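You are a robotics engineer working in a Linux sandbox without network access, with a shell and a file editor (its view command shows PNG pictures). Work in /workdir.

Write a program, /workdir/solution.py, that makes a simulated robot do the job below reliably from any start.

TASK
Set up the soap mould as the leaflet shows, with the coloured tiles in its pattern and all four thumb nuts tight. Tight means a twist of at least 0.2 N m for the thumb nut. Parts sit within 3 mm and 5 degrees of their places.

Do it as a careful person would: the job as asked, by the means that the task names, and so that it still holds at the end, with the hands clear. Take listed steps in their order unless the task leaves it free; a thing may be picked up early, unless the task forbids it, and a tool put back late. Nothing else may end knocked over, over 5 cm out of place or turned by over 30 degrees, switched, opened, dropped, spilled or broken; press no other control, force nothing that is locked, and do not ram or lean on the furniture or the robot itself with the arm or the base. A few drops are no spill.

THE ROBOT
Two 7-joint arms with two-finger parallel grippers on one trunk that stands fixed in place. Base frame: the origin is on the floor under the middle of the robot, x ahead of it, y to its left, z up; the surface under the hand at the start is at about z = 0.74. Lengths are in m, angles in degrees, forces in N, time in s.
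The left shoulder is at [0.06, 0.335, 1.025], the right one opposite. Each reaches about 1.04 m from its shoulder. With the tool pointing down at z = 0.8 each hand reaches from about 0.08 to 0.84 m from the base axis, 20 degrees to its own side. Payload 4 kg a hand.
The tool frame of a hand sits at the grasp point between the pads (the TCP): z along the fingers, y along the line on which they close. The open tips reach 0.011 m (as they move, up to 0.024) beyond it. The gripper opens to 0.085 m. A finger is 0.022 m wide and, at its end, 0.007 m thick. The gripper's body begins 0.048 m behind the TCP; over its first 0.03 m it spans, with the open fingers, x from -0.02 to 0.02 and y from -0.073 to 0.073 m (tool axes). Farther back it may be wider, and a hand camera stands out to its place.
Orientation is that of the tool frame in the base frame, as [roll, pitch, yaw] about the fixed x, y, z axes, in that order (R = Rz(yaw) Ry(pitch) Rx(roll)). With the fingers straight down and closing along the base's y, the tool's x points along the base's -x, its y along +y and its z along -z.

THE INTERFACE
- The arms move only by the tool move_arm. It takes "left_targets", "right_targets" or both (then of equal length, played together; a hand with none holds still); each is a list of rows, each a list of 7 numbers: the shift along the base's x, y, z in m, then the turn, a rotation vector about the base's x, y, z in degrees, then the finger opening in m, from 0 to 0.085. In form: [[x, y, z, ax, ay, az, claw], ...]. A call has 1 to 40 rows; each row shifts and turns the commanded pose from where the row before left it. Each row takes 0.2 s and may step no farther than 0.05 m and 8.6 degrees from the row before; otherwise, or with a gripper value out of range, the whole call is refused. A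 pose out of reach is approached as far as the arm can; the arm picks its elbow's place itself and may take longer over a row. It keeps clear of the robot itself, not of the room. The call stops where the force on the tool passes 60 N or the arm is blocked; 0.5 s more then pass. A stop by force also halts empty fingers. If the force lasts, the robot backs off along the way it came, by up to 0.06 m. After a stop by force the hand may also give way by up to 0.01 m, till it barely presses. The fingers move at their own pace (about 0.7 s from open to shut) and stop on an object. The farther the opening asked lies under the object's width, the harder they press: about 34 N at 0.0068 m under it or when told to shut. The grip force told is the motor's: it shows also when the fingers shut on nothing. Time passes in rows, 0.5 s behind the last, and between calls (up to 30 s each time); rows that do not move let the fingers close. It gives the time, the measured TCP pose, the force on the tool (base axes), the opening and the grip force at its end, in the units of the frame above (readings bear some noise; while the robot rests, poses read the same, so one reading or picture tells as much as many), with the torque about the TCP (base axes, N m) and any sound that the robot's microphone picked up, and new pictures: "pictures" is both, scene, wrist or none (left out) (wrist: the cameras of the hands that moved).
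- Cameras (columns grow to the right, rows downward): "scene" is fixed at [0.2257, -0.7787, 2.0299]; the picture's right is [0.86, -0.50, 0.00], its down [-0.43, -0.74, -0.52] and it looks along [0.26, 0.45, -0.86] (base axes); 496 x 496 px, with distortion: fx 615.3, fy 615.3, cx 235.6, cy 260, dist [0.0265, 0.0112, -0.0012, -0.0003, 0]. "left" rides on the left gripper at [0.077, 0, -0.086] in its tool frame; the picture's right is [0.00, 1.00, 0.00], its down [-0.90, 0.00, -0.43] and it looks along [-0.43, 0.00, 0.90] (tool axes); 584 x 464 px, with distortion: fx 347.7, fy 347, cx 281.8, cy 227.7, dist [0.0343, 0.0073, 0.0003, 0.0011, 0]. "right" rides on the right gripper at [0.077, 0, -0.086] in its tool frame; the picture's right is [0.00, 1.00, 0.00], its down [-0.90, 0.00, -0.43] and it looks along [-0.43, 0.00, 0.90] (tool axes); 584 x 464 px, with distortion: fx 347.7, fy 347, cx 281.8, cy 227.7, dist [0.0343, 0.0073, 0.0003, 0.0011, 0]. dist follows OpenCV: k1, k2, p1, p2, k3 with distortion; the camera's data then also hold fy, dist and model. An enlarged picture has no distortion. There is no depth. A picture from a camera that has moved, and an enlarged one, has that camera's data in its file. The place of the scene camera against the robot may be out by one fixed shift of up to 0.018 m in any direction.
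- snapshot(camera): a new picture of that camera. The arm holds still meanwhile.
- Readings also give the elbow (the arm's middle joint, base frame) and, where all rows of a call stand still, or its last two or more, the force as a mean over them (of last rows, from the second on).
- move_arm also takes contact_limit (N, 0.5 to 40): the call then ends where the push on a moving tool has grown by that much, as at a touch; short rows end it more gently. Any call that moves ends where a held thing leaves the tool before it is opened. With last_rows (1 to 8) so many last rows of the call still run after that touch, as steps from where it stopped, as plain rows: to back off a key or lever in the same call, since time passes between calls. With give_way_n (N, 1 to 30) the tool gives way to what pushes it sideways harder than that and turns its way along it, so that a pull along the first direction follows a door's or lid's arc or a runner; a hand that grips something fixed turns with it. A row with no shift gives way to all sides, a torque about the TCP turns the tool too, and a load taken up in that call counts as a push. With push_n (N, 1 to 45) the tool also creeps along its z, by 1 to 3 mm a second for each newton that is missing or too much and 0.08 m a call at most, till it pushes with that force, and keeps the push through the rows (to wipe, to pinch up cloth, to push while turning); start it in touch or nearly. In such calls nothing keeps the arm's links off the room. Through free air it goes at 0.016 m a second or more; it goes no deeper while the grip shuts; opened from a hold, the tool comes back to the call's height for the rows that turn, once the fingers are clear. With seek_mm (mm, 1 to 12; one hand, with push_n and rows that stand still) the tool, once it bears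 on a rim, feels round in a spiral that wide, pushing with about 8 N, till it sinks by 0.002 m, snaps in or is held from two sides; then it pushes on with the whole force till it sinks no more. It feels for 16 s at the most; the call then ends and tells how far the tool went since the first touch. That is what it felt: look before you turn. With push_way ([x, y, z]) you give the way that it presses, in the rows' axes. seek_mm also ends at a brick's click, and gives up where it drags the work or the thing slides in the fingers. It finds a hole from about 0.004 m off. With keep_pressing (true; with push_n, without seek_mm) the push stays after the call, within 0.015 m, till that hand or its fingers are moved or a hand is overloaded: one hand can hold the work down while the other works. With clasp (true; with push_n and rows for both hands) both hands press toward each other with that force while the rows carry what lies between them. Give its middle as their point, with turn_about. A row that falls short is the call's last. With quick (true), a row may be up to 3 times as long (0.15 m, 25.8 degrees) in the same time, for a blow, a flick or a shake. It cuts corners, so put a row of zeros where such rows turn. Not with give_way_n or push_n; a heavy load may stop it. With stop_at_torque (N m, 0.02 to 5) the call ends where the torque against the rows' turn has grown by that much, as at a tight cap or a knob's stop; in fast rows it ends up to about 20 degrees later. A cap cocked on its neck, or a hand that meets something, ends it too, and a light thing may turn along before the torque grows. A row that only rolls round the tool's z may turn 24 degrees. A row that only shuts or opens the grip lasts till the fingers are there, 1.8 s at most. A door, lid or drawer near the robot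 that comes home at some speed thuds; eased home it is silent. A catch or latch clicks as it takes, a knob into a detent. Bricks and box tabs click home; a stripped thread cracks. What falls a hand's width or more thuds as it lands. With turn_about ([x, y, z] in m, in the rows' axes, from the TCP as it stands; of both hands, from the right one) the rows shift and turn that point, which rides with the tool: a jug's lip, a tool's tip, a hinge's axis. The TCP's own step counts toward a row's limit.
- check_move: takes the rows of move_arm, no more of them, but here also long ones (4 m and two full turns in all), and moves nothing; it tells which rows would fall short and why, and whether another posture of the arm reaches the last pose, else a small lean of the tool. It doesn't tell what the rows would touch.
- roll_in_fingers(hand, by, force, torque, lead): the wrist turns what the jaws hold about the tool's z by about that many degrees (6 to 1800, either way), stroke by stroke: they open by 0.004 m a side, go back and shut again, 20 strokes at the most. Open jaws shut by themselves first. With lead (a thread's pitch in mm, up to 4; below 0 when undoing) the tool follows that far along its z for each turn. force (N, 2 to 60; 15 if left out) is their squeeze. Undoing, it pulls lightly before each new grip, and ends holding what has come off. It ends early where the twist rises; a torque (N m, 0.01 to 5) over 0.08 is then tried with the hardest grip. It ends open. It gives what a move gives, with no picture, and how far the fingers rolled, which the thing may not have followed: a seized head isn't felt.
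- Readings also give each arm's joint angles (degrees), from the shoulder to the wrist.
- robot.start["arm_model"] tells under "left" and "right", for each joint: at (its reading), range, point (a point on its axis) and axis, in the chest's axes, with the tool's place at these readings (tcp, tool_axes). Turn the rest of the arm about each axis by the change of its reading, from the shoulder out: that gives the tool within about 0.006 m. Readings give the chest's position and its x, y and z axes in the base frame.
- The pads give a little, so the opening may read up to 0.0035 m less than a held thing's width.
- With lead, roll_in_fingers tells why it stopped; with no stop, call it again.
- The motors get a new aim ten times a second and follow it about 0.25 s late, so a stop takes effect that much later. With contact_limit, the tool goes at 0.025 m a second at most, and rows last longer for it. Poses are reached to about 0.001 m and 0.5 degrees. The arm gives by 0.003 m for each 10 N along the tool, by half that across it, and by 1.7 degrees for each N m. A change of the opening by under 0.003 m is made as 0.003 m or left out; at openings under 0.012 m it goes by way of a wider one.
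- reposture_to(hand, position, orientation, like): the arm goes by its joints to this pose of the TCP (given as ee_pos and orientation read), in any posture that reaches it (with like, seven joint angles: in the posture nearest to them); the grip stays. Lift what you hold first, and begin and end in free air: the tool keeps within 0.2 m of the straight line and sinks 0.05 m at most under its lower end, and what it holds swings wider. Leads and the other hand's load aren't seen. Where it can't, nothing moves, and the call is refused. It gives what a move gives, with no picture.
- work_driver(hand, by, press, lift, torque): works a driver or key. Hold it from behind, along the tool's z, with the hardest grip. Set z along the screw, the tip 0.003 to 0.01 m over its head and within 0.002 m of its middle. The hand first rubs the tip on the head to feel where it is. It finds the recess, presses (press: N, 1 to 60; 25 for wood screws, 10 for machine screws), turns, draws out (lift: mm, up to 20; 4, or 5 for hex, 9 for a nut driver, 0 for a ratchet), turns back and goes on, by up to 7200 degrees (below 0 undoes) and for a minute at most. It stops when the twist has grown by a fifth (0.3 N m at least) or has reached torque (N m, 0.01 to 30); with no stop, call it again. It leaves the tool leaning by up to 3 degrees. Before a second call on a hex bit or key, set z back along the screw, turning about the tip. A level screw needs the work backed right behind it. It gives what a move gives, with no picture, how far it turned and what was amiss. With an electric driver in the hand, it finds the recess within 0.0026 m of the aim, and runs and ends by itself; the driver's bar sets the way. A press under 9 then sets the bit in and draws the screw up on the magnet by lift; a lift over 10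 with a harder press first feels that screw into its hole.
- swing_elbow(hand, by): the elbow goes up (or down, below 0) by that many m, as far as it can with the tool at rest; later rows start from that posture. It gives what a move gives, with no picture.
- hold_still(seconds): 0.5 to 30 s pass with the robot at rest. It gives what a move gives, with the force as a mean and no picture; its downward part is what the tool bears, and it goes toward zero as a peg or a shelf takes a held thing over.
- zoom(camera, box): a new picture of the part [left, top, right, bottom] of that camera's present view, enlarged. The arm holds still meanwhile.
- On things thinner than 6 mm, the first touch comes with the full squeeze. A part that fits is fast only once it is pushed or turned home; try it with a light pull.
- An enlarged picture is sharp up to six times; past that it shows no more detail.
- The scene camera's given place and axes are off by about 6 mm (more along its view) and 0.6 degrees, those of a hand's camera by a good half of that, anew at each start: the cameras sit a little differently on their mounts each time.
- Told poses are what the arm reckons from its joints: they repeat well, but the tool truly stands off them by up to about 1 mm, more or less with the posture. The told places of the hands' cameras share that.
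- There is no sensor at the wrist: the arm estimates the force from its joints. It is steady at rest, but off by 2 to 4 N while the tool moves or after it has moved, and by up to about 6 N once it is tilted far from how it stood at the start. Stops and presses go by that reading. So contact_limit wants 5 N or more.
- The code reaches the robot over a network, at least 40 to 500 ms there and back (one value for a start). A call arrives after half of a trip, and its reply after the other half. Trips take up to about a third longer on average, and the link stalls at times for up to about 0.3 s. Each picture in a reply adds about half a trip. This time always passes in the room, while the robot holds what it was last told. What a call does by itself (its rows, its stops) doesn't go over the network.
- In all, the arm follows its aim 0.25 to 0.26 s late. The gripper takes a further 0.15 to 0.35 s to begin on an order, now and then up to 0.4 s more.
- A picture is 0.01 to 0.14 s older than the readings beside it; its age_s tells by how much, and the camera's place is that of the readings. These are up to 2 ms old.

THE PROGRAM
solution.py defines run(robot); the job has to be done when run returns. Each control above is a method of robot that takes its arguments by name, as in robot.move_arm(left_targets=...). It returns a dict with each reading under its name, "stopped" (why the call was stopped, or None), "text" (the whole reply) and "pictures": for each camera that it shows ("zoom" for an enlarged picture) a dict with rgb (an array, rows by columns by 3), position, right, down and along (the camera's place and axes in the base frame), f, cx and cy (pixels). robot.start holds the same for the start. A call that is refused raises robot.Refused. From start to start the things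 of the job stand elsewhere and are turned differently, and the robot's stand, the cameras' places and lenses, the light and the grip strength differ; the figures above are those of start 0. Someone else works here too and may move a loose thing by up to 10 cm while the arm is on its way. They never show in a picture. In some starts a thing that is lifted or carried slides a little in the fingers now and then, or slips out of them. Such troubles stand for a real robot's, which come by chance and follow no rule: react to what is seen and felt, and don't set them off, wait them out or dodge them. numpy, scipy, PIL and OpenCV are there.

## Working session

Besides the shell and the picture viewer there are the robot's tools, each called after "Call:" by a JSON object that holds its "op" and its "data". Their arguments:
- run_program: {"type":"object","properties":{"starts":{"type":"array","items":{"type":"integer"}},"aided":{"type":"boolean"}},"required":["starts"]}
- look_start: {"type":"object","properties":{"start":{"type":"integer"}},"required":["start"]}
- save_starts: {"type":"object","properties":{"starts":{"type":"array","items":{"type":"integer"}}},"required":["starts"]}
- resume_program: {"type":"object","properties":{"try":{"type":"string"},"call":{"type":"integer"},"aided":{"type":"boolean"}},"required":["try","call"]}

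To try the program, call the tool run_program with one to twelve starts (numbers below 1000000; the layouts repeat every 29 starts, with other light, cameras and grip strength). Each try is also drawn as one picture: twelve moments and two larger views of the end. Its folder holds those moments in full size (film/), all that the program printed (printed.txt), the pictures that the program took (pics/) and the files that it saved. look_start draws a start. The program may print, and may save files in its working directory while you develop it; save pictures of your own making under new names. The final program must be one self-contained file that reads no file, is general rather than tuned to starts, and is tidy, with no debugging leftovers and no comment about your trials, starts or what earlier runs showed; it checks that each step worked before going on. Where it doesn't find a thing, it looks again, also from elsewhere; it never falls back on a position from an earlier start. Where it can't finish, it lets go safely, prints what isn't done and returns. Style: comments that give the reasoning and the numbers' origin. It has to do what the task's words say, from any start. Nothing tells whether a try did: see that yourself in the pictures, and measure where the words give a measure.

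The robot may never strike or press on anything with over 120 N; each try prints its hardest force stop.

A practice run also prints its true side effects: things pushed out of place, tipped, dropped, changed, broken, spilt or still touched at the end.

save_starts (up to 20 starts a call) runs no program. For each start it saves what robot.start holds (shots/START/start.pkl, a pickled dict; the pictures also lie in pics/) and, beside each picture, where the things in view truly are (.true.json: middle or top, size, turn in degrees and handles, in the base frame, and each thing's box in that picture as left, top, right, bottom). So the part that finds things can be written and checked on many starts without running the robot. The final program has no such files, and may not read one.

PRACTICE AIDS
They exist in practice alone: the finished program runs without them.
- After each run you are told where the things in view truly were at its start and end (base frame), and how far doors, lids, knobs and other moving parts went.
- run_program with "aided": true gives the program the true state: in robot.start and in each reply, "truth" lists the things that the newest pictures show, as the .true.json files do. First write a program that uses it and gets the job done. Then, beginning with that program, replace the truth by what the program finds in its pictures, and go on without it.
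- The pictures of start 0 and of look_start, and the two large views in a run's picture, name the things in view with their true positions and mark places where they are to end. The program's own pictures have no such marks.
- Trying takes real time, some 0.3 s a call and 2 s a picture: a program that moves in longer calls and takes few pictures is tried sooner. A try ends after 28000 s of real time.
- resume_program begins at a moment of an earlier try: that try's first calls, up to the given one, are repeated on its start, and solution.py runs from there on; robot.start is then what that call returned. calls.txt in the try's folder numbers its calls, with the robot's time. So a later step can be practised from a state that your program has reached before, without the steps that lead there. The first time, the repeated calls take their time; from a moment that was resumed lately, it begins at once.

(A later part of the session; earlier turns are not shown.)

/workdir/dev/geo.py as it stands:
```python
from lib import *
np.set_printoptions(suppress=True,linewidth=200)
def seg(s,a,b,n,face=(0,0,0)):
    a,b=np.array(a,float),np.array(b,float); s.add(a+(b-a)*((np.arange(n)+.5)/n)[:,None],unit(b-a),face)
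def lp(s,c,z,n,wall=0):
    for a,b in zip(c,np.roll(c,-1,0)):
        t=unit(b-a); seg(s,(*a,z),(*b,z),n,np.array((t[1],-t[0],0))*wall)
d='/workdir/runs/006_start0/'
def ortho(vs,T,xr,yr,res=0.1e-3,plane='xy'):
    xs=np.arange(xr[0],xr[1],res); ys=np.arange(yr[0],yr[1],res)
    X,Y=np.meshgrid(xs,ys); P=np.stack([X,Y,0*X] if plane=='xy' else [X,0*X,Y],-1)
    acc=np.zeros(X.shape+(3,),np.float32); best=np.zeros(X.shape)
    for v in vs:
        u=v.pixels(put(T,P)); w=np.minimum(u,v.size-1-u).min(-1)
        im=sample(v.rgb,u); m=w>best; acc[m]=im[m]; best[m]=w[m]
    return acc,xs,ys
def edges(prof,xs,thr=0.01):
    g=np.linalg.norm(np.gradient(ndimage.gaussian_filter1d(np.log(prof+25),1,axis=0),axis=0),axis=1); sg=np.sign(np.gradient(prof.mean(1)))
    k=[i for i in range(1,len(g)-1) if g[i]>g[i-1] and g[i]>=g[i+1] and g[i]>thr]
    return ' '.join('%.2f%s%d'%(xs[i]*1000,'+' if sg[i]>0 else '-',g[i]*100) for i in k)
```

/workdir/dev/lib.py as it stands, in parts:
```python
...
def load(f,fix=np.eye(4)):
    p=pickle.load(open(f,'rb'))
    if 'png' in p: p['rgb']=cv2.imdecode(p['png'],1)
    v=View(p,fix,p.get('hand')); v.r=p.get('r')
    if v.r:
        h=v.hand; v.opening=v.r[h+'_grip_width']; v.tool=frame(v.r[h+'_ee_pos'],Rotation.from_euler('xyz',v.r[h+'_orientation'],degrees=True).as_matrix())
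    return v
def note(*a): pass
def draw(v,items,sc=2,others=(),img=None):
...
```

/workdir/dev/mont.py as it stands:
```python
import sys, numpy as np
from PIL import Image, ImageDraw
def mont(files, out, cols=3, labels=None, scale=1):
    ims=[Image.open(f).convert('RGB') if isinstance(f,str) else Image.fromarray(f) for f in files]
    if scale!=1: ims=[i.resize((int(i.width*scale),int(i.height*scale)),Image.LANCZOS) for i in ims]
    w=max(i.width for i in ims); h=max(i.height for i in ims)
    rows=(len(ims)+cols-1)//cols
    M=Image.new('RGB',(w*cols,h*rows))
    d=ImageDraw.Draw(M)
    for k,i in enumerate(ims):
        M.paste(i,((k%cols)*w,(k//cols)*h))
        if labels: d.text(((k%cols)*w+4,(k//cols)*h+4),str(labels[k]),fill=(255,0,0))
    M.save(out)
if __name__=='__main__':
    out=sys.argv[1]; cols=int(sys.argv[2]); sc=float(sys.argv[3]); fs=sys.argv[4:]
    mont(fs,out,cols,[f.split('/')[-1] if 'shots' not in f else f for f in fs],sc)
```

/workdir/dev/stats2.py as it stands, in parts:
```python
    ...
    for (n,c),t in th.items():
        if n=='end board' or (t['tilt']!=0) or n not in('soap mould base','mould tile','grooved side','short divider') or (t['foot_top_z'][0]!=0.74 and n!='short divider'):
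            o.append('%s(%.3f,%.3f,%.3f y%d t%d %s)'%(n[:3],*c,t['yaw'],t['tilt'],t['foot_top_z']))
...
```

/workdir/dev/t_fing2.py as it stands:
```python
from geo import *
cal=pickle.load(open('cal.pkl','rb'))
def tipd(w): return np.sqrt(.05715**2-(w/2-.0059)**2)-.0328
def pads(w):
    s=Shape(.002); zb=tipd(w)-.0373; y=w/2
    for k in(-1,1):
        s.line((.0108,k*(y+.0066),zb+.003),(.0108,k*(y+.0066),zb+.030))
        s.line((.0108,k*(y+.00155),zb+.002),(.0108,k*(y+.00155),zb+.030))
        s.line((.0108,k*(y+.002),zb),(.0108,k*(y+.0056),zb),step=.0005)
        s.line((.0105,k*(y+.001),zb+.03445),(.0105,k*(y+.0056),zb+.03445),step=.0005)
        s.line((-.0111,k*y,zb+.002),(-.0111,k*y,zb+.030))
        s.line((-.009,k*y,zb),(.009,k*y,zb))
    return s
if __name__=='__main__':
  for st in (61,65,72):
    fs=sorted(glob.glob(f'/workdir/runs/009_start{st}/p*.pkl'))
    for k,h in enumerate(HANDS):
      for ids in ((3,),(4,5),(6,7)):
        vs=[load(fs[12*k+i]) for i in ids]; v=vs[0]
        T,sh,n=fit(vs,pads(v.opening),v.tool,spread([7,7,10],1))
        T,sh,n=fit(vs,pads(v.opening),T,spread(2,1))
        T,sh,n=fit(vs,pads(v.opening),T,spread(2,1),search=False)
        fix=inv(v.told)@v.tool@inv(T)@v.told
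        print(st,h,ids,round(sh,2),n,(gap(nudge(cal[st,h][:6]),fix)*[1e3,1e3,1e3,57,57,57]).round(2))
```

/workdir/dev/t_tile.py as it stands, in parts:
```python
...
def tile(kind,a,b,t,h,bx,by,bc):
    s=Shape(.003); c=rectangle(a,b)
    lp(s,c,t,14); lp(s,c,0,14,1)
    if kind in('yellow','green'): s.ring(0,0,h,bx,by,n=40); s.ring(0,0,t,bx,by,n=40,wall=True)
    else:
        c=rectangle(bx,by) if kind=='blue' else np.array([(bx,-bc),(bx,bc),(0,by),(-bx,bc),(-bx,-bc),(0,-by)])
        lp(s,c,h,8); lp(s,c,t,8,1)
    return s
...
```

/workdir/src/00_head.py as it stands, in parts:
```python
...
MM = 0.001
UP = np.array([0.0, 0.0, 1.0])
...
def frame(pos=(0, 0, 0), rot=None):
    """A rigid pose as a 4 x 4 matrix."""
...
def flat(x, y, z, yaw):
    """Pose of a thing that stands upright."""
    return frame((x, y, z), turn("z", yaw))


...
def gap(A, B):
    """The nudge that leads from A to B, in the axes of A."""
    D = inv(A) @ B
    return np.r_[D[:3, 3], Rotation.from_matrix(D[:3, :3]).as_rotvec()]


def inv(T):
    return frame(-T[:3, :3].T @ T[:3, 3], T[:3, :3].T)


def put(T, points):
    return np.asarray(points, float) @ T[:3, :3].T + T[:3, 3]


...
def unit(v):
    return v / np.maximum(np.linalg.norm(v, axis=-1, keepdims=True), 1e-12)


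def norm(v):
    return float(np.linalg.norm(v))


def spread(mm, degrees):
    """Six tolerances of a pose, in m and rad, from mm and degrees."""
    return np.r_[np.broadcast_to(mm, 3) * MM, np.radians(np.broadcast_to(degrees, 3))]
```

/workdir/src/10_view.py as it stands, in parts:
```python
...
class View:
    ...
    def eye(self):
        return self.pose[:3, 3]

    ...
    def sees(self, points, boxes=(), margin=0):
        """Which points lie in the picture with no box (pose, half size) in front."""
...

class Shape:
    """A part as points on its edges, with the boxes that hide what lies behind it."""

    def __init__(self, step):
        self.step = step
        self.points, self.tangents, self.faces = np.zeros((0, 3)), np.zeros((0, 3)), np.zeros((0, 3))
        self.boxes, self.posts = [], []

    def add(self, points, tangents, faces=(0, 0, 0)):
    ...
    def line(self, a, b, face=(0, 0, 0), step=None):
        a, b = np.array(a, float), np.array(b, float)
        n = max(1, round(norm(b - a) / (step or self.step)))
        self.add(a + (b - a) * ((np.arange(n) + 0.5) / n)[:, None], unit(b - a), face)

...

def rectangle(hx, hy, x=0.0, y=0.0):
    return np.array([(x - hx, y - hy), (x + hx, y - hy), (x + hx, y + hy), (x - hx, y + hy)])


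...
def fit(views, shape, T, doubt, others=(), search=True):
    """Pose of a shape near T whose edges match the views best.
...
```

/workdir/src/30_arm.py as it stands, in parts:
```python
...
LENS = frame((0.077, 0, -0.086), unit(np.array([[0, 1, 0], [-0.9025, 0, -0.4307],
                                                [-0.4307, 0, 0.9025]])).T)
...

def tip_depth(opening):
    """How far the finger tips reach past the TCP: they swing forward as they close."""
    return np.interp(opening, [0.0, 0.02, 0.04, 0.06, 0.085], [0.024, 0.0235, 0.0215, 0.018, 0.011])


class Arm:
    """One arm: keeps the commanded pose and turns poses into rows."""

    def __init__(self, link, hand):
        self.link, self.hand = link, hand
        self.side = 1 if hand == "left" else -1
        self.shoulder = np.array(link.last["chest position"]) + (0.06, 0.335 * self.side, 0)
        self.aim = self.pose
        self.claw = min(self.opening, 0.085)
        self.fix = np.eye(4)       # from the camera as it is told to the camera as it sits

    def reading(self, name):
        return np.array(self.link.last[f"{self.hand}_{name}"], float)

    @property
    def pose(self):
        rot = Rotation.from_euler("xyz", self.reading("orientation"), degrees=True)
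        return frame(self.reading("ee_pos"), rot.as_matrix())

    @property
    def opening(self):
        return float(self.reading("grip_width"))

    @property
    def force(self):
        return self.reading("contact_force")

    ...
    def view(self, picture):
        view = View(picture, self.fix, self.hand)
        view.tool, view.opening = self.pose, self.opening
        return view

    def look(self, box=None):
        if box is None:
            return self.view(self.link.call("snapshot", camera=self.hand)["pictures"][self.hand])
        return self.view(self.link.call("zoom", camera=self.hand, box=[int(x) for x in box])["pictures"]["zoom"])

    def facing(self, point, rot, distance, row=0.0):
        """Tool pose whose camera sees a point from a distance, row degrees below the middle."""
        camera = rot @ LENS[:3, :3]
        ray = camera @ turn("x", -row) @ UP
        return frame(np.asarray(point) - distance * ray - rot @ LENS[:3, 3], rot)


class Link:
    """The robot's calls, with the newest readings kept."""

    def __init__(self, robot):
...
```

View /workdir/dev/v/a.png

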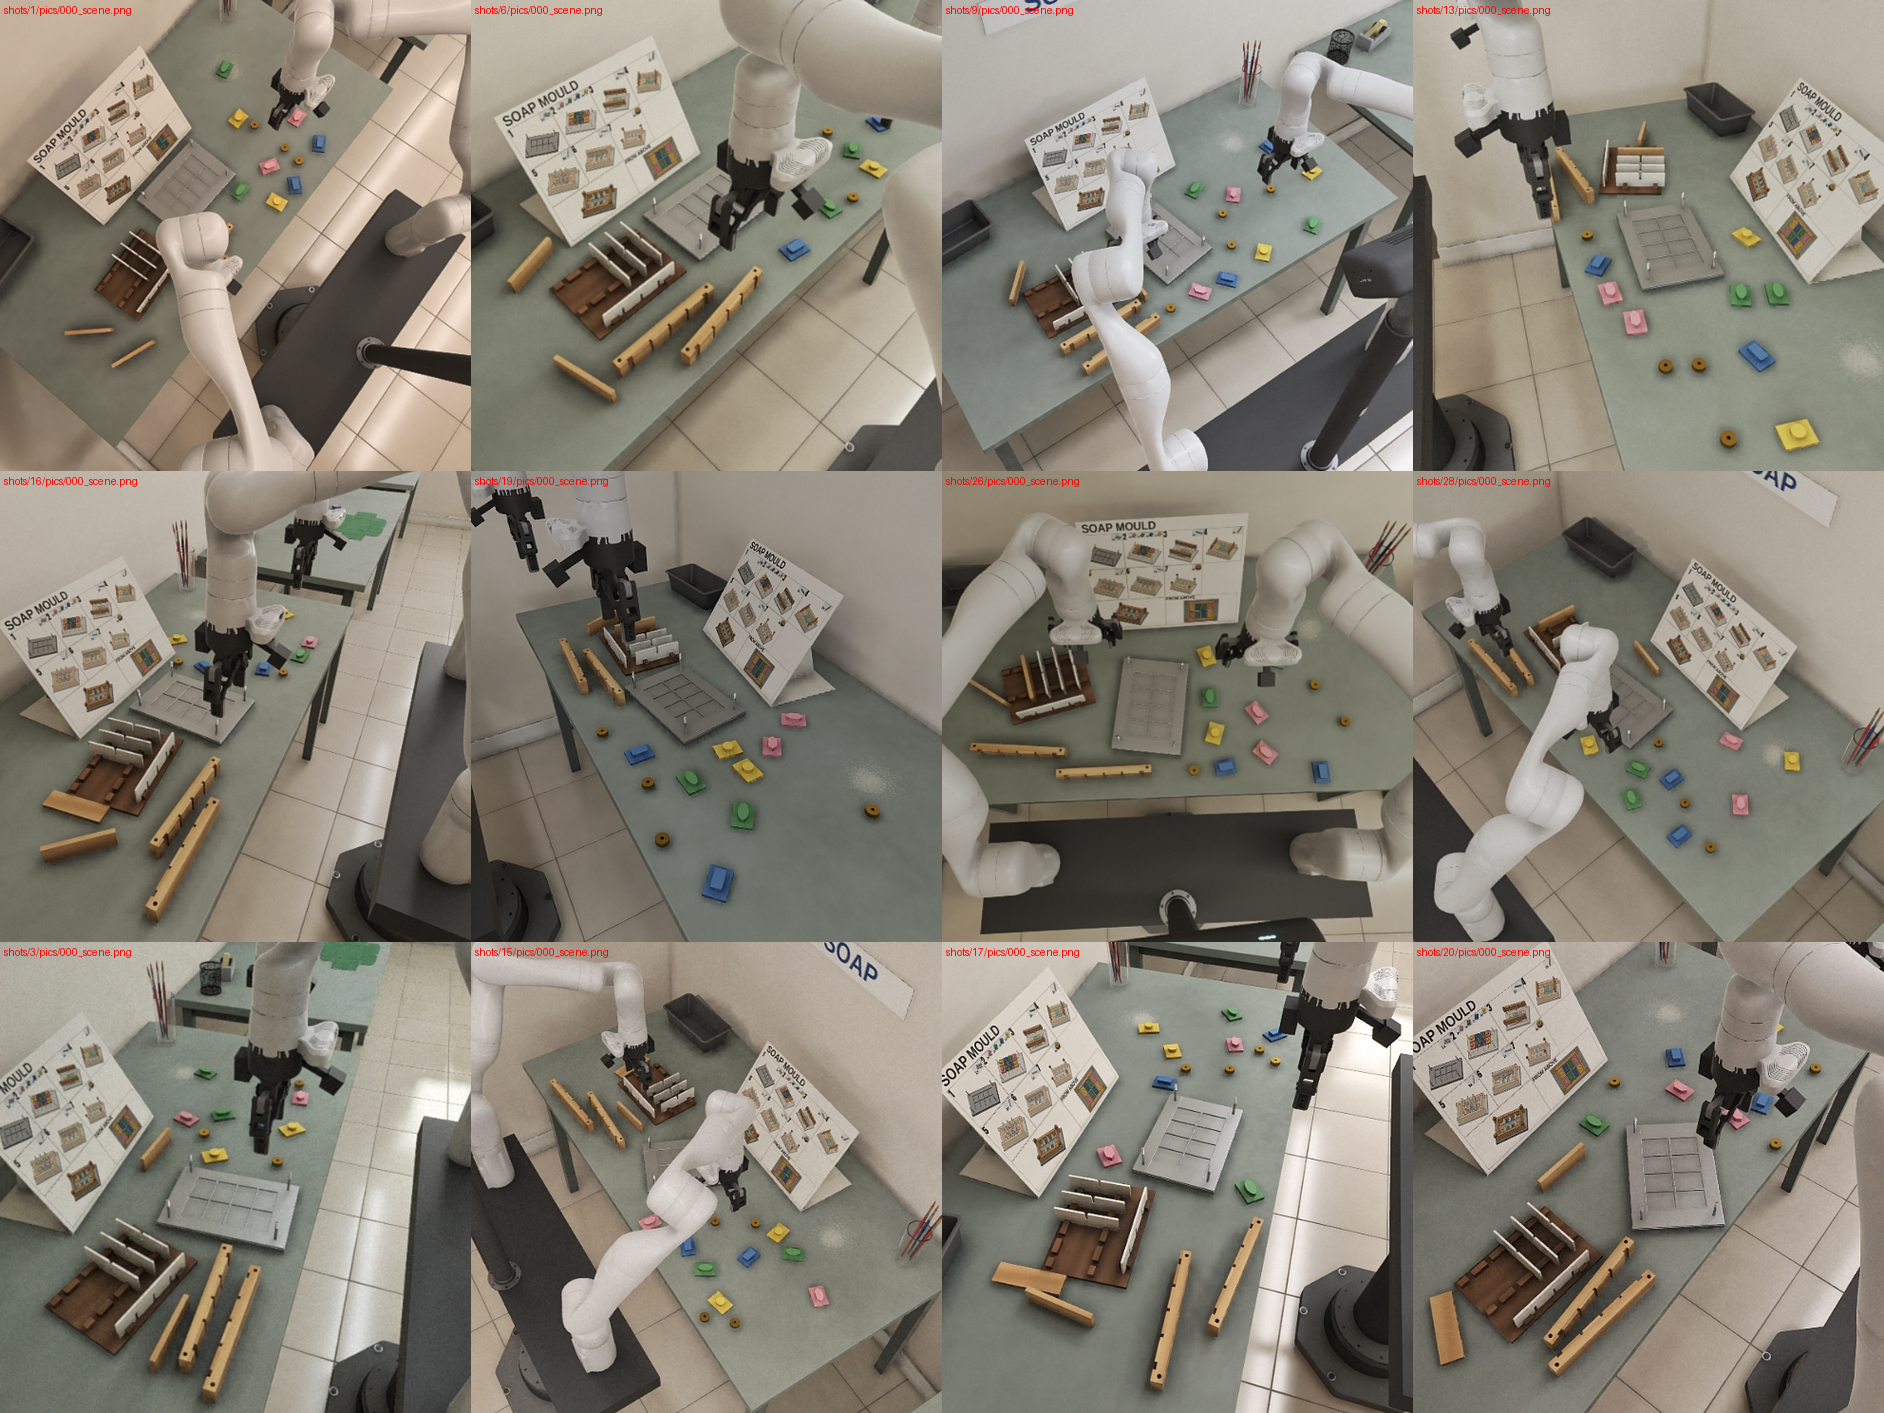

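```bash
cd /workdir/dev && cat > t_rack.py <<'E'
from t_fing2 import *
def calib(fs):
    vs=[load(f) for f in fs]
    for v in vs: v.pose=inv(v.tool)@v.told
    T=np.eye(4)
    for db,se in ((spread([7,7,10],1),True),(spread(2,1),True),(spread(2,1),False)): T,sh,n=fit(vs,pads(vs[0].opening),T,db,search=se)
    M=vs[0].pose; fix=inv(M)@inv(T)@M; print(sh,n,(gap(np.eye(4),fix)*[1e3,1e3,1e3,57,57,57]).round(2)); return fix
fix=calib([d+f'rack{i}.pkl' for i in range(4)])
ims=[]
for i in range(4):
  v=load(d+f'rack{i}.pkl',fix)
  for z in (.748,):
    im,xs,ys=ortho([v],flat(.704,.208,z,0),(-.14,.1),(-.1,.2),res=.0004)
    im=np.ascontiguousarray(im.astype(np.uint8))
    for x in np.arange(-.14,.1,.02): cv2.line(im,(int((x+.14)/.0004+.5),0),(int((x+.14)/.0004+.5),800),(0,255,255) if abs(x)<1e-6 else (0,120,255),1)
    for y in np.arange(-.1,.2,.02): cv2.line(im,(0,int((y+.1)/.0004+.5)),(800,int((y+.1)/.0004+.5)),(0,255,255) if abs(y)<1e-6 else (0,120,255),1)
    ims.append(im)
mont(ims[1:],'v/a.png',3)
for k,x in pickle.load(open('cal.pkl','rb')).items(): print((x[10:21]*1000).round(2))
E
python t_rack.py
```

```text
0.9776119402985075 536 [ 1.08 -2.28 -3.14  0.34  0.06  0.06]
[131.25  91.24  43.19  59.1  110.04  72.59  65.13   3.4    2.05 132.    91.83]
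[130.99  91.02  43.17  58.97 109.94  72.39  65.13   3.2    2.17 132.    92.2 ]
[131.18  91.24  42.96  59.09 109.98  72.36  65.19   3.61   2.07 132.    92.  ]
[131.11  90.97  42.95  59.21 110.04  72.48  65.01   3.3    2.26 132.    92.  ]
[131.15  91.19  42.97  59.07 110.03  72.45  65.06   3.53   2.19 132.    92.  ]
[131.31  91.07  43.02  59.28 110.08  72.46  65.13   3.26   2.15 132.    92.  ]
```

View /workdir/dev/v/a.png

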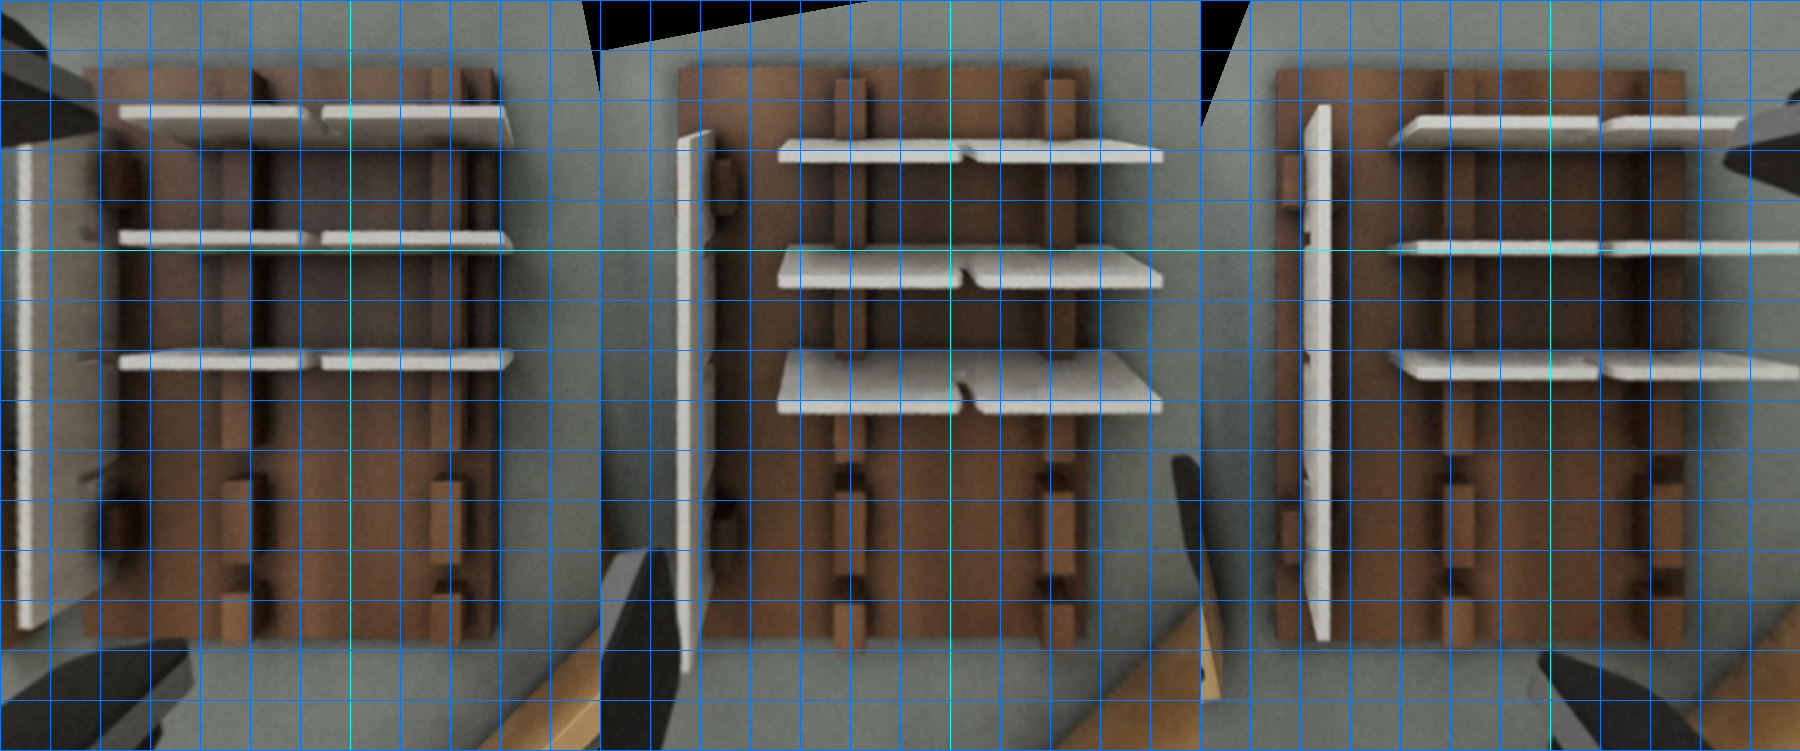

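```bash
cd /workdir
python - <<'E'
s=open('src/10_view.py').read()
a=s.index('class Shape:'); b=s.index('def rectangle')
new='''def box(low, high):
    """A box as its pose and half size, from two opposite corners in mm."""
    low, high = np.array(low) * MM, np.array(high) * MM
    return frame((low + high) / 2), np.abs(high - low) / 2


def moved(T, boxes, grow=0.0):
    return [(T @ B, half + grow) for B, half in boxes]


def clearance(these, those):
    """Least distance between two sets of boxes along their separating axes; below 0 they cut."""
    if not len(these) or not len(those):
        return np.inf
    pairs = np.array(list(itertools.product(range(len(these)), range(len(those))))).T
    (A, a), (B, b) = [[np.array(column)[k] for column in zip(*boxes)]
                      for boxes, k in zip((these, those), pairs)]
    u, v = A[:, :3, :3].transpose(0, 2, 1), B[:, :3, :3].transpose(0, 2, 1)
    axes = np.concatenate([u, v, unit(np.cross(u[:, :, None], v[:, None]).reshape(-1, 9, 3))], 1)
    apart = (np.abs(axes @ (A - B)[:, :3, 3:]) - np.abs(axes @ A[:, :3, :3]) @ a[..., None]
             - np.abs(axes @ B[:, :3, :3]) @ b[..., None])[..., 0]
    return float(np.where(np.abs(axes).sum(2) > 0.5, apart, -np.inf).max(1).min())


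class Shape:
    """A thing as points on its edges and as solid boxes. It is drawn in mm and kept in m."""

    def __init__(self, step):
        self.step = step
        self.points, self.tangents, self.faces = np.zeros((3, 0, 3))
        self.boxes, self.posts = [], []

    def add(self, points, tangents, faces=(0, 0, 0)):
        """faces: the normal of a wall that has to face the camera for the point to show."""
        self.points = np.r_[self.points, points * MM]
        self.tangents = np.r_[self.tangents, np.broadcast_to(tangents, points.shape)]
        self.faces = np.r_[self.faces, np.broadcast_to(faces, points.shape)]

    def line(self, a, b, face=(0, 0, 0), step=None):
        a, b = np.array(a, float), np.array(b, float)
        n = max(2, round(norm(b - a) / (step or self.step)))
        self.add(a + (b - a) * ((np.arange(n) + 0.5) / n)[:, None], unit(b - a), face)

    def loop(self, corners, z, wall=0):
        """A level outline, anticlockwise; wall=1 for the foot of a wall, -1 for that of a pit."""
        for a, b in zip(corners, np.roll(corners, -1, 0)):
            self.line((*a, z), (*b, z), wall * np.array([b[1] - a[1], a[0] - b[0], 0]))

    def ring(self, x, y, z, rx, ry=None, n=24, wall=0):
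        a = (np.arange(n) + 0.5) * 2 * np.pi / n
        c, s, ry = np.cos(a), np.sin(a), ry or rx
        self.add(np.c_[x + rx * c, y + ry * s, z + 0 * a], unit(np.c_[-rx * s, ry * c, 0 * a]),
                 unit(np.c_[ry * c, rx * s, 0 * a]) * wall)

    def prism(self, corners, low, high, axis=2):
        """All edges of an outline that is drawn out along an axis."""
        for a, b in zip(np.array(corners, float), np.roll(np.array(corners, float), -1, 0)):
            for level in (low, high):
                self.line(np.insert(a, axis, level), np.insert(b, axis, level))
            self.line(np.insert(a, axis, low), np.insert(a, axis, high))

    def solid(self, low, high):
        self.boxes.append(box(low, high))

    def post(self, x, y, z0, z1, radius):
        """An upright cylinder: its outline depends on where it is seen from."""
        self.posts.append(np.array([x, y, z0, z1, radius]) * MM)

    def joined(self, members):
        """This shape together with others, given as (shape, pose in this one's frame)."""
        whole = Shape(self.step)
        whole.posts = self.posts
        for shape, T in [(self, np.eye(4)), *members]:
            whole.add(put(T, shape.points) / MM, shape.tangents @ T[:3, :3].T, shape.faces @ T[:3, :3].T)
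            whole.boxes += moved(T, shape.boxes)
        return whole

    def shown(self, view, T, others=(), margin=3):
        """The edge points (own frame) and their tangents that a view shows."""
        eye = put(inv(T), view.eye)
        keep = ((eye - self.points) * self.faces).sum(1) >= 0
        P, D = [self.points[keep]], [self.tangents[keep]]
        for x, y, z0, z1, radius in self.posts:
            side = unit(np.array([eye[1] - y, x - eye[0], 0.0])) * radius
            z = np.arange(z0 + MM, z1, 2 * MM)
            for s in (side, -side):
                P.append(np.c_[x + s[0] + 0 * z, y + s[1] + 0 * z, z])
                D.append(np.tile(UP, (len(z), 1)))
        P, D = np.concatenate(P), np.concatenate(D)
        # An edge that points at the camera has no direction in the picture.
        ok = np.abs((unit(P - eye) * D).sum(1)) < 0.97
        # The boxes are taken a little small, or they would hide their own edges.
        ok &= view.sees(put(T, P), [*moved(T, self.boxes, -0.15 * MM), *others], margin)
        return P[ok], D[ok]


'''
open('src/10_view.py','w').write(s[:a]+new+s[b:])
E
cat > src/20_parts.py <<'E'


# ------------------------------------------------------------------- parts
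# Sizes in mm, measured on close pictures of the kit. Each part has its origin in the
# middle of its foot, x along its length and z up; the fingers close along its y.

TABLE = 0.74
DECK = 14.0                     # top of the base
RIM = DECK + 40.0               # top of the boards that stand on it
STUDS = [(x, y) for x in (-110.0, 110.0) for y in (-72.5, 72.5)]
STUD_TOP = 65.0
POCKETS = [(x, y) for y in (31.0, -31.0) for x in (-69.0, -23.0, 23.0, 69.0)]
GROOVES = [(-95.4, 11.0), (-46.0, 5.0), (0.0, 5.0), (46.0, 5.0), (95.4, 11.0)]   # place, width
COLOURS = ("pink", "yellow", "green", "blue")


def base_shape():
    shape = Shape(6)
    shape.loop(rectangle(131.15, 91.1), DECK)
    shape.loop(rectangle(132, 92), 0, wall=1)
    shape.solid((-131.1, -91.1, 0), (131.1, 91.1, DECK - 3.5))
    for x, y in POCKETS:
        shape.loop(rectangle(21.5, 29.55, x, y), DECK)
        shape.loop(rectangle(21.5, 29.55, x, y), DECK - 3.4, wall=-1)
    for x, y in STUDS:
        shape.ring(x, y, STUD_TOP, 2, n=12)
        shape.post(x, y, RIM + 1, STUD_TOP - 2, 2.9)
    return shape


def side_shape():
    shape = Shape(5)
    notches = [(x + k * width / 2, y) for x, width in GROOVES[::-1]
               for k, y in ((1, 10), (1, 5), (-1, 5), (-1, 10))]
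    shape.prism([(-120, -10), (120, -10), (120, 10), *notches, (-120, 10)], 0, 40)
    shape.solid((-120, -10, 0), (120, 5, 40))
    ends = [120, *(x for x, y in notches if y == 10), -120]
    for a, b in zip(ends[::2], ends[1::2]):
        shape.solid((a, 4, 0), (b, 10, 40))
    for x in (-110, 110):
        shape.ring(x, -2.5, 40, 3.6, n=12)
    return shape


def board_shape(length, thickness, slots=(), upward=True):
    """A board 40 high; its slots are 5 wide and 20 deep, with a bevel of 2 at the mouth."""
    shape = Shape(4)
    level = (lambda z: z) if upward else (lambda z: 40 - z)
    cuts = [(x + dx, z) for x in slots[::-1]
            for dx, z in ((4.5, 40), (2.5, 38), (2.5, 20), (-2.5, 20), (-2.5, 38), (-4.5, 40))]
    a, t = length / 2, thickness / 2
    outline = [(-a, 0), (a, 0), (a, 40), *cuts, (-a, 40)]
    shape.prism([(x, level(z)) for x, z in outline], -t, t, axis=1)
    shape.solid((-a, -t, level(0)), (a, t, level(20)))
    ends = [-a, *(x + dx for x in slots for dx in (-2.5, 2.5)), a]
    for x0, x1 in zip(ends[::2], ends[1::2]):
        shape.solid((x0, -t, level(0)), (x1, t, level(40)))
    return shape


def tile_shape(colour):
    """A plate with a boss on it; each colour has a boss of its own form."""
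    shape = Shape(3)
    shape.prism(rectangle(28, 20), 0, 7.2)
    shape.solid((-28, -20, 0), (28, 20, 7.2))
    if colour in ("yellow", "green"):
        a, b = (11.8, 11.8) if colour == "yellow" else (19.7, 10.3)
        shape.ring(0, 0, 18.2, a, b)
        shape.ring(0, 0, 7.2, a, b, wall=1)
        core = 0.7 * a, 0.7 * b
    else:
        hexagon = [(-11.2, -9.6), (11.2, -9.6), (19.8, 0), (11.2, 9.6), (-11.2, 9.6), (-19.8, 0)]
        corners = np.array(hexagon) if colour == "pink" else rectangle(17.7, 10)
        shape.loop(corners, 18.2)
        shape.loop(corners, 7.2, wall=1)
        core = np.abs(corners[0])
    shape.solid((-core[0], -core[1], 7), (*core, 18.2))
    return shape


NUT_HEIGHT = 16.0


def nut_shape():
    shape = Shape(3)
    shape.ring(0, 0, NUT_HEIGHT, 12.4, n=32)
    shape.ring(0, 0, NUT_HEIGHT, 3.3, n=16)
    shape.solid((-8.7, -8.7, 0), (8.7, 8.7, NUT_HEIGHT))
    return shape


def rack_shape():
    shape = Shape(6)
    shape.prism(rectangle(82, 114.5), 0, 8)
    shape.solid((-82, -114.5, 0), (82, 114.5, 8))
    for x in (-13, 67):
        shape.solid((x - 6, -114.5, 8), (x + 6, 114.5, 18))
    for y in (-68, 68):
        shape.solid((-80, y - 11, 8), (-58, y + 11, 18))
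    return shape


class Kind:
    """A sort of part: its size and edges, and how it is gripped.

    width: between the pads; depth: of the finger tips under its top;
    offsets: places along its length where it may be gripped."""

    def __init__(self, name, size, shape, width=0, depth=0, offsets=(0,), colour=None):
        self.name, self.shape, self.colour = name, shape, colour
        self.size, self.offsets = np.array(size) * MM, np.array(offsets) * MM
        self.width, self.depth = width * MM, depth * MM
        self.hull = box((-size[0] / 2, -size[1] / 2, 0), (size[0] / 2, size[1] / 2, size[2]))


BASE = Kind("base", (264, 184, DECK), base_shape())
RACK = Kind("rack", (164, 229, 8), rack_shape())
SIDE = Kind("grooved side", (240, 20, 40), side_shape(), 20, 22)
END = Kind("end board", (129, 10, 40), board_shape(129, 10), 10, 22)
SHORT = Kind("short divider", (129, 4, 40), board_shape(129, 4, (0,)), 4, 22)
# The long divider is gripped between two slots, since the short ones pass through these.
LONG = Kind("long divider", (179, 4, 40), board_shape(179, 4, (-46, 0, 46), False), 4, 20, (-23, 23))
NUT = Kind("nut", (26, 26, NUT_HEIGHT), nut_shape(), 26, 11)
TILES = {colour: Kind("tile", (56, 40, 18.5), tile_shape(colour), width, 10, colour=colour)
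         for colour, width in zip(COLOURS, (20, 24, 21, 20))}


class Part:
    """A thing on the table. seat is its pose on the base once it is fitted."""

    def __init__(self, kind, pose):
        self.kind, self.pose, self.seat = kind, pose, None

    def __str__(self):
        return f"{self.kind.colour} tile" if self.kind.colour else self.kind.name

    @property
    def middle(self):
        return put(self.pose, self.kind.hull[0][:3, 3])

    @property
    def solids(self):
        return moved(self.pose, self.kind.shape.boxes)

    @property
    def bulk(self):
        """The boxes that a hand has to keep clear of."""
        if self.kind is BASE:
            studs = [box((x - 3, y - 3, 0), (x + 3, y + 3, STUD_TOP)) for x, y in STUDS]
            return moved(self.pose, [self.kind.hull, *studs])
        if self.kind is RACK or self.kind.colour:
            return self.solids
        return moved(self.pose, [self.kind.hull])
E
python - <<'E'
s=open('/workdir/src/30_arm.py').read()
a=s.index('def tip_depth'); b=s.index('class Arm:')
new='''def tip_depth(opening):
    """How far the finger tips reach past the TCP: they swing on links of 57 mm."""
    return float(np.sqrt(57.15 ** 2 - (opening / MM / 2 - 5.9) ** 2) - 32.8) * MM


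def hand_boxes(opening):
    """The hand in the tool frame: pads, their brackets and links, then body and camera."""
    w, tip = opening / MM / 2, tip_depth(opening) / MM
    fingers = [((-11, w, tip - 37.5), (11, w + 7, tip)),
               ((-10, w + 7, tip - 40), (10, w + 14, tip - 8)),
               ((-20, max(w - 12, 0), tip - 95), (20, min(w + 50, 73), tip - 38))]
    return [*(box(np.multiply(a, (1, k, 1)), np.multiply(b, (1, k, 1))) for a, b in fingers for k in (1, -1)),
            box((-50, -50, -310), (50, 50, -78)), box((45, -25, -200), (110, 25, -72))]


def pad_shape(opening):
    """The edges of the two pads that the hand's own camera shows."""
    shape = Shape(2)
    root = tip_depth(opening) / MM - 37.3
    for k in (-1, 1):
        inner, rubber, outer = k * (opening / MM / 2 + np.array([0, 1.55, 6.6]))
        for x, y in ((-11.1, inner), (10.8, rubber), (10.8, outer)):
            shape.line((x, y, root + 2), (x, y, root + 30))
        # The tip is rounded: its outline lies 34.45 from the root.
        for x, z in ((10.8, root), (10.5, root + 34.45)):
            shape.line((x, rubber, z), (x, outer - k, z), step=0.5)
        shape.line((-9, inner, root), (9, inner, root))
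    return shape


'''
s=s[:a]+new+s[b:]
s=s.replace('''        view.tool, view.opening = self.pose, self.opening
        return view
''','''        view.tool, view.opening = self.pose, self.opening
        view.fingers = moved(view.tool, hand_boxes(view.opening)[:6], 0.5 * MM)
        return view

    def calibrate(self, views):
        """Find how the camera truly sits, from its own open fingers in some views."""
        for view in views:
            view.pose, view.fingers = inv(view.tool) @ view.told, []
        mount, pads, T = views[0].pose, pad_shape(views[0].opening), np.eye(4)
        for doubt in (spread((9, 9, 14), 1.3), spread(2, 1)):
            T, share, _ = fit(views, pads, T, doubt)
        T, share, _ = fit(views, pads, T, spread(2, 1), search=False)
        self.fix = inv(mount) @ inv(T) @ mount
        for view in views:
            view.pose = view.told @ self.fix
            view.fingers = moved(view.tool, hand_boxes(view.opening)[:6], 0.5 * MM)
        return share
''')
open('/workdir/src/30_arm.py','w').write(s)
s=open('/workdir/dev/lib.py').read()
s=s.replace("    return v\ndef note","        v.fingers=moved(v.tool,hand_boxes(v.opening)[:6],.5*MM)\n    return v\ndef note")
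s+='''
np.set_printoptions(suppress=True,linewidth=200)
def show(d): return (np.asarray(d)*[1e3,1e3,1e3,57.3,57.3,57.3]).round(2)
def calib(vs):
    class A: pass
    a=A(); sh=Arm.calibrate(a,vs); return a.fix,sh
'''
open('/workdir/dev/lib.py','w').write(s)
E
cd dev && cat > t1.py <<'E'
from lib import *
import time
for st in range(29,41):
    fs=sorted(glob.glob(f'/workdir/runs/008_start{st}/p*.pkl'))
    for k in (0,3):
        t=time.time()
        vs=[load(f) for f in fs[k:k+3]]
        fix,sh=calib(vs); one=[calib([v]) for v in vs]
        print(st,k,round(sh,2),show(gap(np.eye(4),fix)),'dev',np.abs([show(gap(fix,f)) for f,_ in one]).max(0),[round(s,2) for _,s in one],round(time.time()-t,1))
E
python t1.py
```

```text
29 0 0.84 [ 2.21 -0.47 -0.31  0.13  0.4   0.07] dev [0.81 0.41 0.13 0.06 0.22 0.26] [0.96, 0.99, 0.96] 0.3
29 3 1.0 [ 2.83  0.26  2.32 -0.2   0.09  0.19] dev [0.09 0.07 0.14 0.03 0.04 0.08] [1.0, 1.0, 0.99] 0.3
30 0 0.7 [-1.42 -2.94  7.51 -0.11  0.33 -0.13] dev [0.66 0.6  0.41 0.08 0.2  0.17] [0.99, 0.99, 1.0] 0.2
30 3 0.96 [-1.38  0.94 -2.62  0.4   0.21 -0.22] dev [0.43 0.76 0.17 0.28 0.12 0.05] [1.0, 1.0, 1.0] 0.2
31 0 0.82 [ 3.73 -4.48  3.75 -0.19  0.06 -0.36] dev [0.78 0.31 0.59 0.15 0.2  0.2 ] [0.98, 0.98, 0.99] 0.2
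31 3 0.85 [-0.33  1.05 -0.28  0.03 -0.09 -0.22] dev [0.55 0.38 0.46 0.08 0.08 0.18] [1.0, 1.0, 0.99] 0.2
32 0 0.76 [ 2.27 -3.78  2.14 -0.35  0.04  0.22] dev [0.85 0.61 0.48 0.1  0.33 0.15] [0.96, 0.99, 0.99] 0.2
32 3 0.9 [ 0.72 -2.08 -0.35 -0.06 -0.05  0.38] dev [0.21 0.4  0.47 0.07 0.04 0.02] [1.0, 1.0, 0.99] 0.3
33 0 0.91 [-2.15 -0.51 -1.47  0.13 -0.29  0.34] dev [0.39 0.39 0.26 0.06 0.14 0.06] [0.94, 0.96, 0.99] 0.3
33 3 0.92 [-0.89 -2.4   1.56  0.08 -0.03 -0.12] dev [0.47 0.72 0.61 0.22 0.21 0.11] [1.0, 0.99, 0.99] 0.3
34 0 0.93 [-1.18 -0.82  4.01 -0.29  0.52 -0.24] dev [0.83 0.4  0.3  0.31 0.32 0.16] [0.92, 1.0, 0.96] 0.3
34 3 0.76 [-1.62 -1.59 -0.6   0.38  0.18  0.33] dev [1.34 0.14 0.83 0.14 0.26 0.02] [0.99, 1.0, 1.0] 0.3
35 0 0.92 [ 5.01 -6.06  2.08  0.4   0.07 -0.04] dev [0.1  0.5  0.89 0.15 0.08 0.05] [0.99, 1.0, 0.99] 0.2
35 3 0.89 [ 1.23  1.78  2.28 -0.18  0.11  0.06] dev [0.32 0.57 0.14 0.08 0.1  0.06] [1.0, 0.99, 0.99] 0.3
36 0 0.96 [-1.74 -2.26 -7.38  0.02  0.18  0.01] dev [0.4  0.79 0.29 0.45 0.13 0.09] [0.93, 0.99, 0.99] 0.2
36 3 0.87 [ 0.28 -1.11  1.43 -0.03 -0.08  0.08] dev [0.53 0.27 0.63 0.05 0.06 0.03] [1.0, 1.0, 1.0] 0.2
37 0 0.9 [-0.68 -3.41 -8.14  0.01  0.49 -0.06] dev [0.21 0.33 0.66 0.1  0.05 0.09] [0.99, 0.96, 1.0] 0.2
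37 3 0.76 [ 2.2  -0.68 -1.52  0.38  0.26 -0.5 ] dev [1.17 1.02 0.53 0.28 0.24 0.13] [1.0, 1.0, 0.99] 0.2
38 0 0.87 [-0.51 -2.14  2.58  0.15 -0.25  0.09] dev [0.83 0.59 0.65 0.25 0.17 0.06] [0.99, 0.99, 1.0] 0.3
38 3 0.82 [-1.06  3.4  -2.2   0.25 -0.11 -0.1 ] dev [0.22 0.61 0.4  0.07 0.09 0.02] [1.0, 1.0, 0.99] 0.2
39 0 0.96 [ 0.93 -2.32  2.04 -0.19 -0.22  0.07] dev [0.26 0.4  0.29 0.26 0.08 0.05] [0.99, 0.99, 1.0] 0.2
39 3 0.86 [-0.24  3.83  2.32  0.08  0.39 -0.27] dev [0.62 1.   0.47 0.07 0.05 0.02] [0.99, 1.0, 0.99] 0.2
40 0 0.93 [ 1.64 -3.11 -5.26 -0.16 -0.11 -0.08] dev [0.18 0.45 0.43 0.08 0.05 0.05] [0.97, 0.99, 0.99] 0.2
40 3 0.99 [ 1.32  5.   -1.14 -0.06  0.35  0.13] dev [0.22 0.15 0.26 0.09 0.11 0.05] [1.0, 1.0, 0.99] 0.2
```

```bash
cd /workdir/dev && cat > t1.py <<'E'
from lib import *
for st in (30,37):
    fs=sorted(glob.glob(f'/workdir/runs/008_start{st}/p*.pkl'))
    for f in fs:
        v=load(f); print(v.hand,show(gap(LENS,inv(v.tool)@v.told)),v.opening,v.r[v.hand+'_ee_pos'],v.r[v.hand+'_orientation'])
fs=sorted(glob.glob(f'/workdir/runs/009_start61/p*.pkl'))
for f in fs[12:]:
        v=load(f); print(v.hand,show(gap(LENS,inv(v.tool)@v.told)),v.opening,v.r[v.hand+'_ee_pos'],v.r[v.hand+'_orientation'])
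p=pickle.load(open(f,'rb')); print({k:v for k,v in p.items() if k not in('png','r')})
E
python t1.py; head -12 ../runs/008_start30/calls.log
```

```text
left [-0.95  2.43  0.31  0.06  0.01  0.14] 0.0852 [0.6002, 0.5183, 1.0602] [-179.9, -12.0, -90.0]
left [-0.55  3.31  0.42  0.18  0.03  0.03] 0.0852 [0.6006, 0.2879, 1.0601] [-179.9, -11.9, -90.1]
left [-0.99  3.45  0.25  0.17 -0.06 -0.02] 0.0852 [0.6002, 0.0584, 1.0603] [180.0, -11.9, -90.1]
right [-0.1   0.07 -0.26 -0.02 -0.02  0.01] 0.0852 [0.6004, -0.5167, 1.0596] [179.8, -11.9, 90.2]
right [ 0.4   0.53 -0.56  0.09 -0.03  0.11] 0.0852 [0.5994, -0.2869, 1.0599] [179.8, -11.8, 90.3]
right [ 0.2   0.05 -0.58  0.03 -0.04  0.02] 0.0852 [0.5998, -0.0573, 1.0597] [179.8, -11.9, 90.2]
right [ 0.39 -0.22 -0.55  0.06 -0.09  0.07] 0.0852 [0.6196, -0.1005, 1.0806] [-179.8, 29.9, -179.9]
left [-0.59  2.48  0.33  0.04  0.02 -0.02] 0.0851 [0.6, 0.5176, 1.0599] [180.0, -11.8, -90.3]
left [-0.79  2.12  1.06  0.1   0.08 -0.01] 0.0851 [0.5999, 0.288, 1.0611] [180.0, -11.9, -90.2]
left [-0.6   2.65  0.57  0.11  0.05  0.09] 0.0851 [0.6006, 0.0582, 1.06] [180.0, -11.9, -90.1]
right [-0.4  -0.75 -0.77 -0.05  0.01  0.06] 0.0851 [0.6008, -0.5178, 1.0597] [-180.0, -11.8, 90.2]
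right [ 0.6   0.22 -0.53  0.04 -0.11  0.06] 0.0851 [0.6, -0.2871, 1.0602] [-180.0, -11.8, 90.1]
right [ 0.5  -0.56 -0.62 -0.02 -0.12  0.06] 0.0851 [0.5996, -0.0581, 1.06] [-180.0, -11.9, 90.1]
right [ 1.29 -0.83 -0.71  0.12 -0.12  0.07] 0.0851 [0.6199, -0.1017, 1.0815] [-180.0, 30.1, -179.9]
right [ 0.65 -0.52 -1.12  0.02  0.09  0.  ] 0.0852 [0.565, 0.0078, 0.9495] [-180.0, -15.1, 166.3]
right [ 0.32 -0.41 -0.44  0.03  0.03  0.  ] 0.0852 [0.5209, 0.0367, 0.8919] [-179.9, 9.9, 126.2]
right [ 0.35 -0.57 -0.51 -0.    0.03 -0.1 ] 0.0852 [0.5049, -0.0175, 0.9775] [180.0, -20.0, 46.2]
right [ 0.35 -0.25 -0.42  0.05 -0.01 -0.05] 0.0852 [0.5431, 0.0192, 0.8755] [-179.9, 5.0, 36.3]
right [ 0.33 -0.42 -0.41  0.04 -0.01 -0.05] 0.0852 [0.5429, 0.0191, 0.8756] [-179.9, 5.0, 36.3]
right [ 0.33 -0.42 -0.41  0.04 -0.01 -0.05] 0.0852 [0.5429, 0.0191, 0.8756] [-179.9, 5.0, 36.3]
right [ 0.27 -0.35 -0.37  0.04 -0.01 -0.05] 0.05 [0.543, 0.0191, 0.8756] [-179.9, 5.0, 36.3]
right [ 0.27 -0.35 -0.37  0.04 -0.01 -0.05] 0.05 [0.543, 0.0191, 0.8756] [-179.9, 5.0, 36.3]
right [ 0.27 -0.35 -0.37  0.04 -0.01 -0.05] 0.0252 [0.543, 0.0191, 0.8756] [-179.9, 5.0, 36.3]
right [ 0.27 -0.35 -0.37  0.04 -0.01 -0.05] 0.0 [0.543, 0.0191, 0.8756] [-179.9, 5.0, 36.3]
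right [ 0.47 -0.33 -0.66  0.01 -0.03 -0.05] 0.0852 [0.5283, 0.0232, 0.9523] [-179.9, -9.8, -43.7]
right [ 0.21 -0.15 -0.18  0.01  0.   -0.09] 0.0852 [0.5388, 0.0124, 0.8952] [-179.9, 0.0, -53.9]
{'position': array([ 0.584 , -0.0502,  0.9813]), 'right': array([-0.8072, -0.5904, -0.0024]), 'down': array([-0.5337,  0.7279,  0.4304]), 'along': array([-0.2524,  0.3488, -0.9026]), 'f': 347.7, 'cx': 281.8, 'cy': 227.7, 'fy': 347.0, 'dist': array([0.0343, 0.0073, 0.0003, 0.0011, 0.    ]), 'model': 'radial', 'age_s': 0.037, 'hand': 'right'}
1 t=3.9 move_arm {'left_targets': 12} -> [0.3805, 0.4993, 1.08] [-179.9, -0.2, -90.1] F[0.7, 1.1, 0.9] T[-0.36, 0.12, 0.02] w0.0852 g0.1 q7=118.0  
2 t=7.8 move_arm {'right_targets': 12} -> [0.3804, -0.4989, 1.0799] [179.8, 0.1, 90.3] F[0.6, 0.3, -1.3] T[0.16, -0.02, 0.2] w0.0852 g0.0 q7=109.7  
3 t=10.7 move_arm {'left_targets': 6} -> [0.6002, 0.5183, 1.0602] [-179.9, -12.0, -90.0] F[-1.1, -0.2, 0.6] T[-0.17, -0.27, 0.04] w0.0852 g0.0 q7=112.3  
4 t=10.7 snapshot {'camera': 'left'} -> [0.6002, 0.5183, 1.0602] [-179.9, -12.0, -90.0] F[-1.1, -0.2, 0.6] T[-0.17, -0.27, 0.04] w0.0852 g0.0 q7=112.3  {'taken': ''}
5 t=13.6 move_arm {'left_targets': 7} -> [0.6006, 0.2879, 1.0601] [-179.9, -11.9, -90.1] F[-0.5, -0.1, 0.5] T[-0.09, -0.02, 0.07] w0.0852 g0.1 q7=90.3  
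6 t=13.6 snapshot {'camera': 'left'} -> [0.6006, 0.2879, 1.0601] [-179.9, -11.9, -90.1] F[-0.5, -0.1, 0.5] T[-0.09, -0.02, 0.07] w0.0852 g0.1 q7=90.3  {'taken': ''}
7 t=16.4 move_arm {'left_targets': 7} -> [0.6002, 0.0584, 1.0603] [180.0, -11.9, -90.1] F[0.5, -0.4, -0.4] T[-0.11, 0.05, -0.02] w0.0852 g0.1 q7=66.7  
8 t=16.4 snapshot {'camera': 'left'} -> [0.6002, 0.0584, 1.0603] [180.0, -11.9, -90.1] F[0.5, -0.4, -0.4] T[-0.11, 0.05, -0.02] w0.0852 g0.1 q7=66.7  {'taken': ''}
9 t=20.8 move_arm {'left_targets': 11} -> [0.3811, 0.5003, 1.0794] [179.8, -0.1, -90.1] F[-0.6, 0.4, 0.6] T[-0.33, -0.04, 0.02] w0.0852 g0.1 q7=118.9  
10 t=23.7 move_arm {'right_targets': 6} -> [0.6004, -0.5167, 1.0596] [179.8, -11.9, 90.2] F[1.1, 0.1, -0.6] T[0.13, -0.01, 0.27] w0.0852 g0.0 q7=100.0  
11 t=23.7 snapshot {'camera': 'right'} -> [0.6004, -0.5167, 1.0596] [179.8, -11.9, 90.2] F[1.1, 0.1, -0.6] T[0.13, -0.01, 0.27] w0.0852 g0.0 q7=100.0  {'taken': ''}
12 t=26.5 move_arm {'right_targets': 7} -> [0.5994, -0.2869, 1.0599] [179.8, -11.8, 90.3] F[1.4, -0.8, -0.6] T[0.23, 0.07, 0.22] w0.0852 g0.2 q7=76.0  
```

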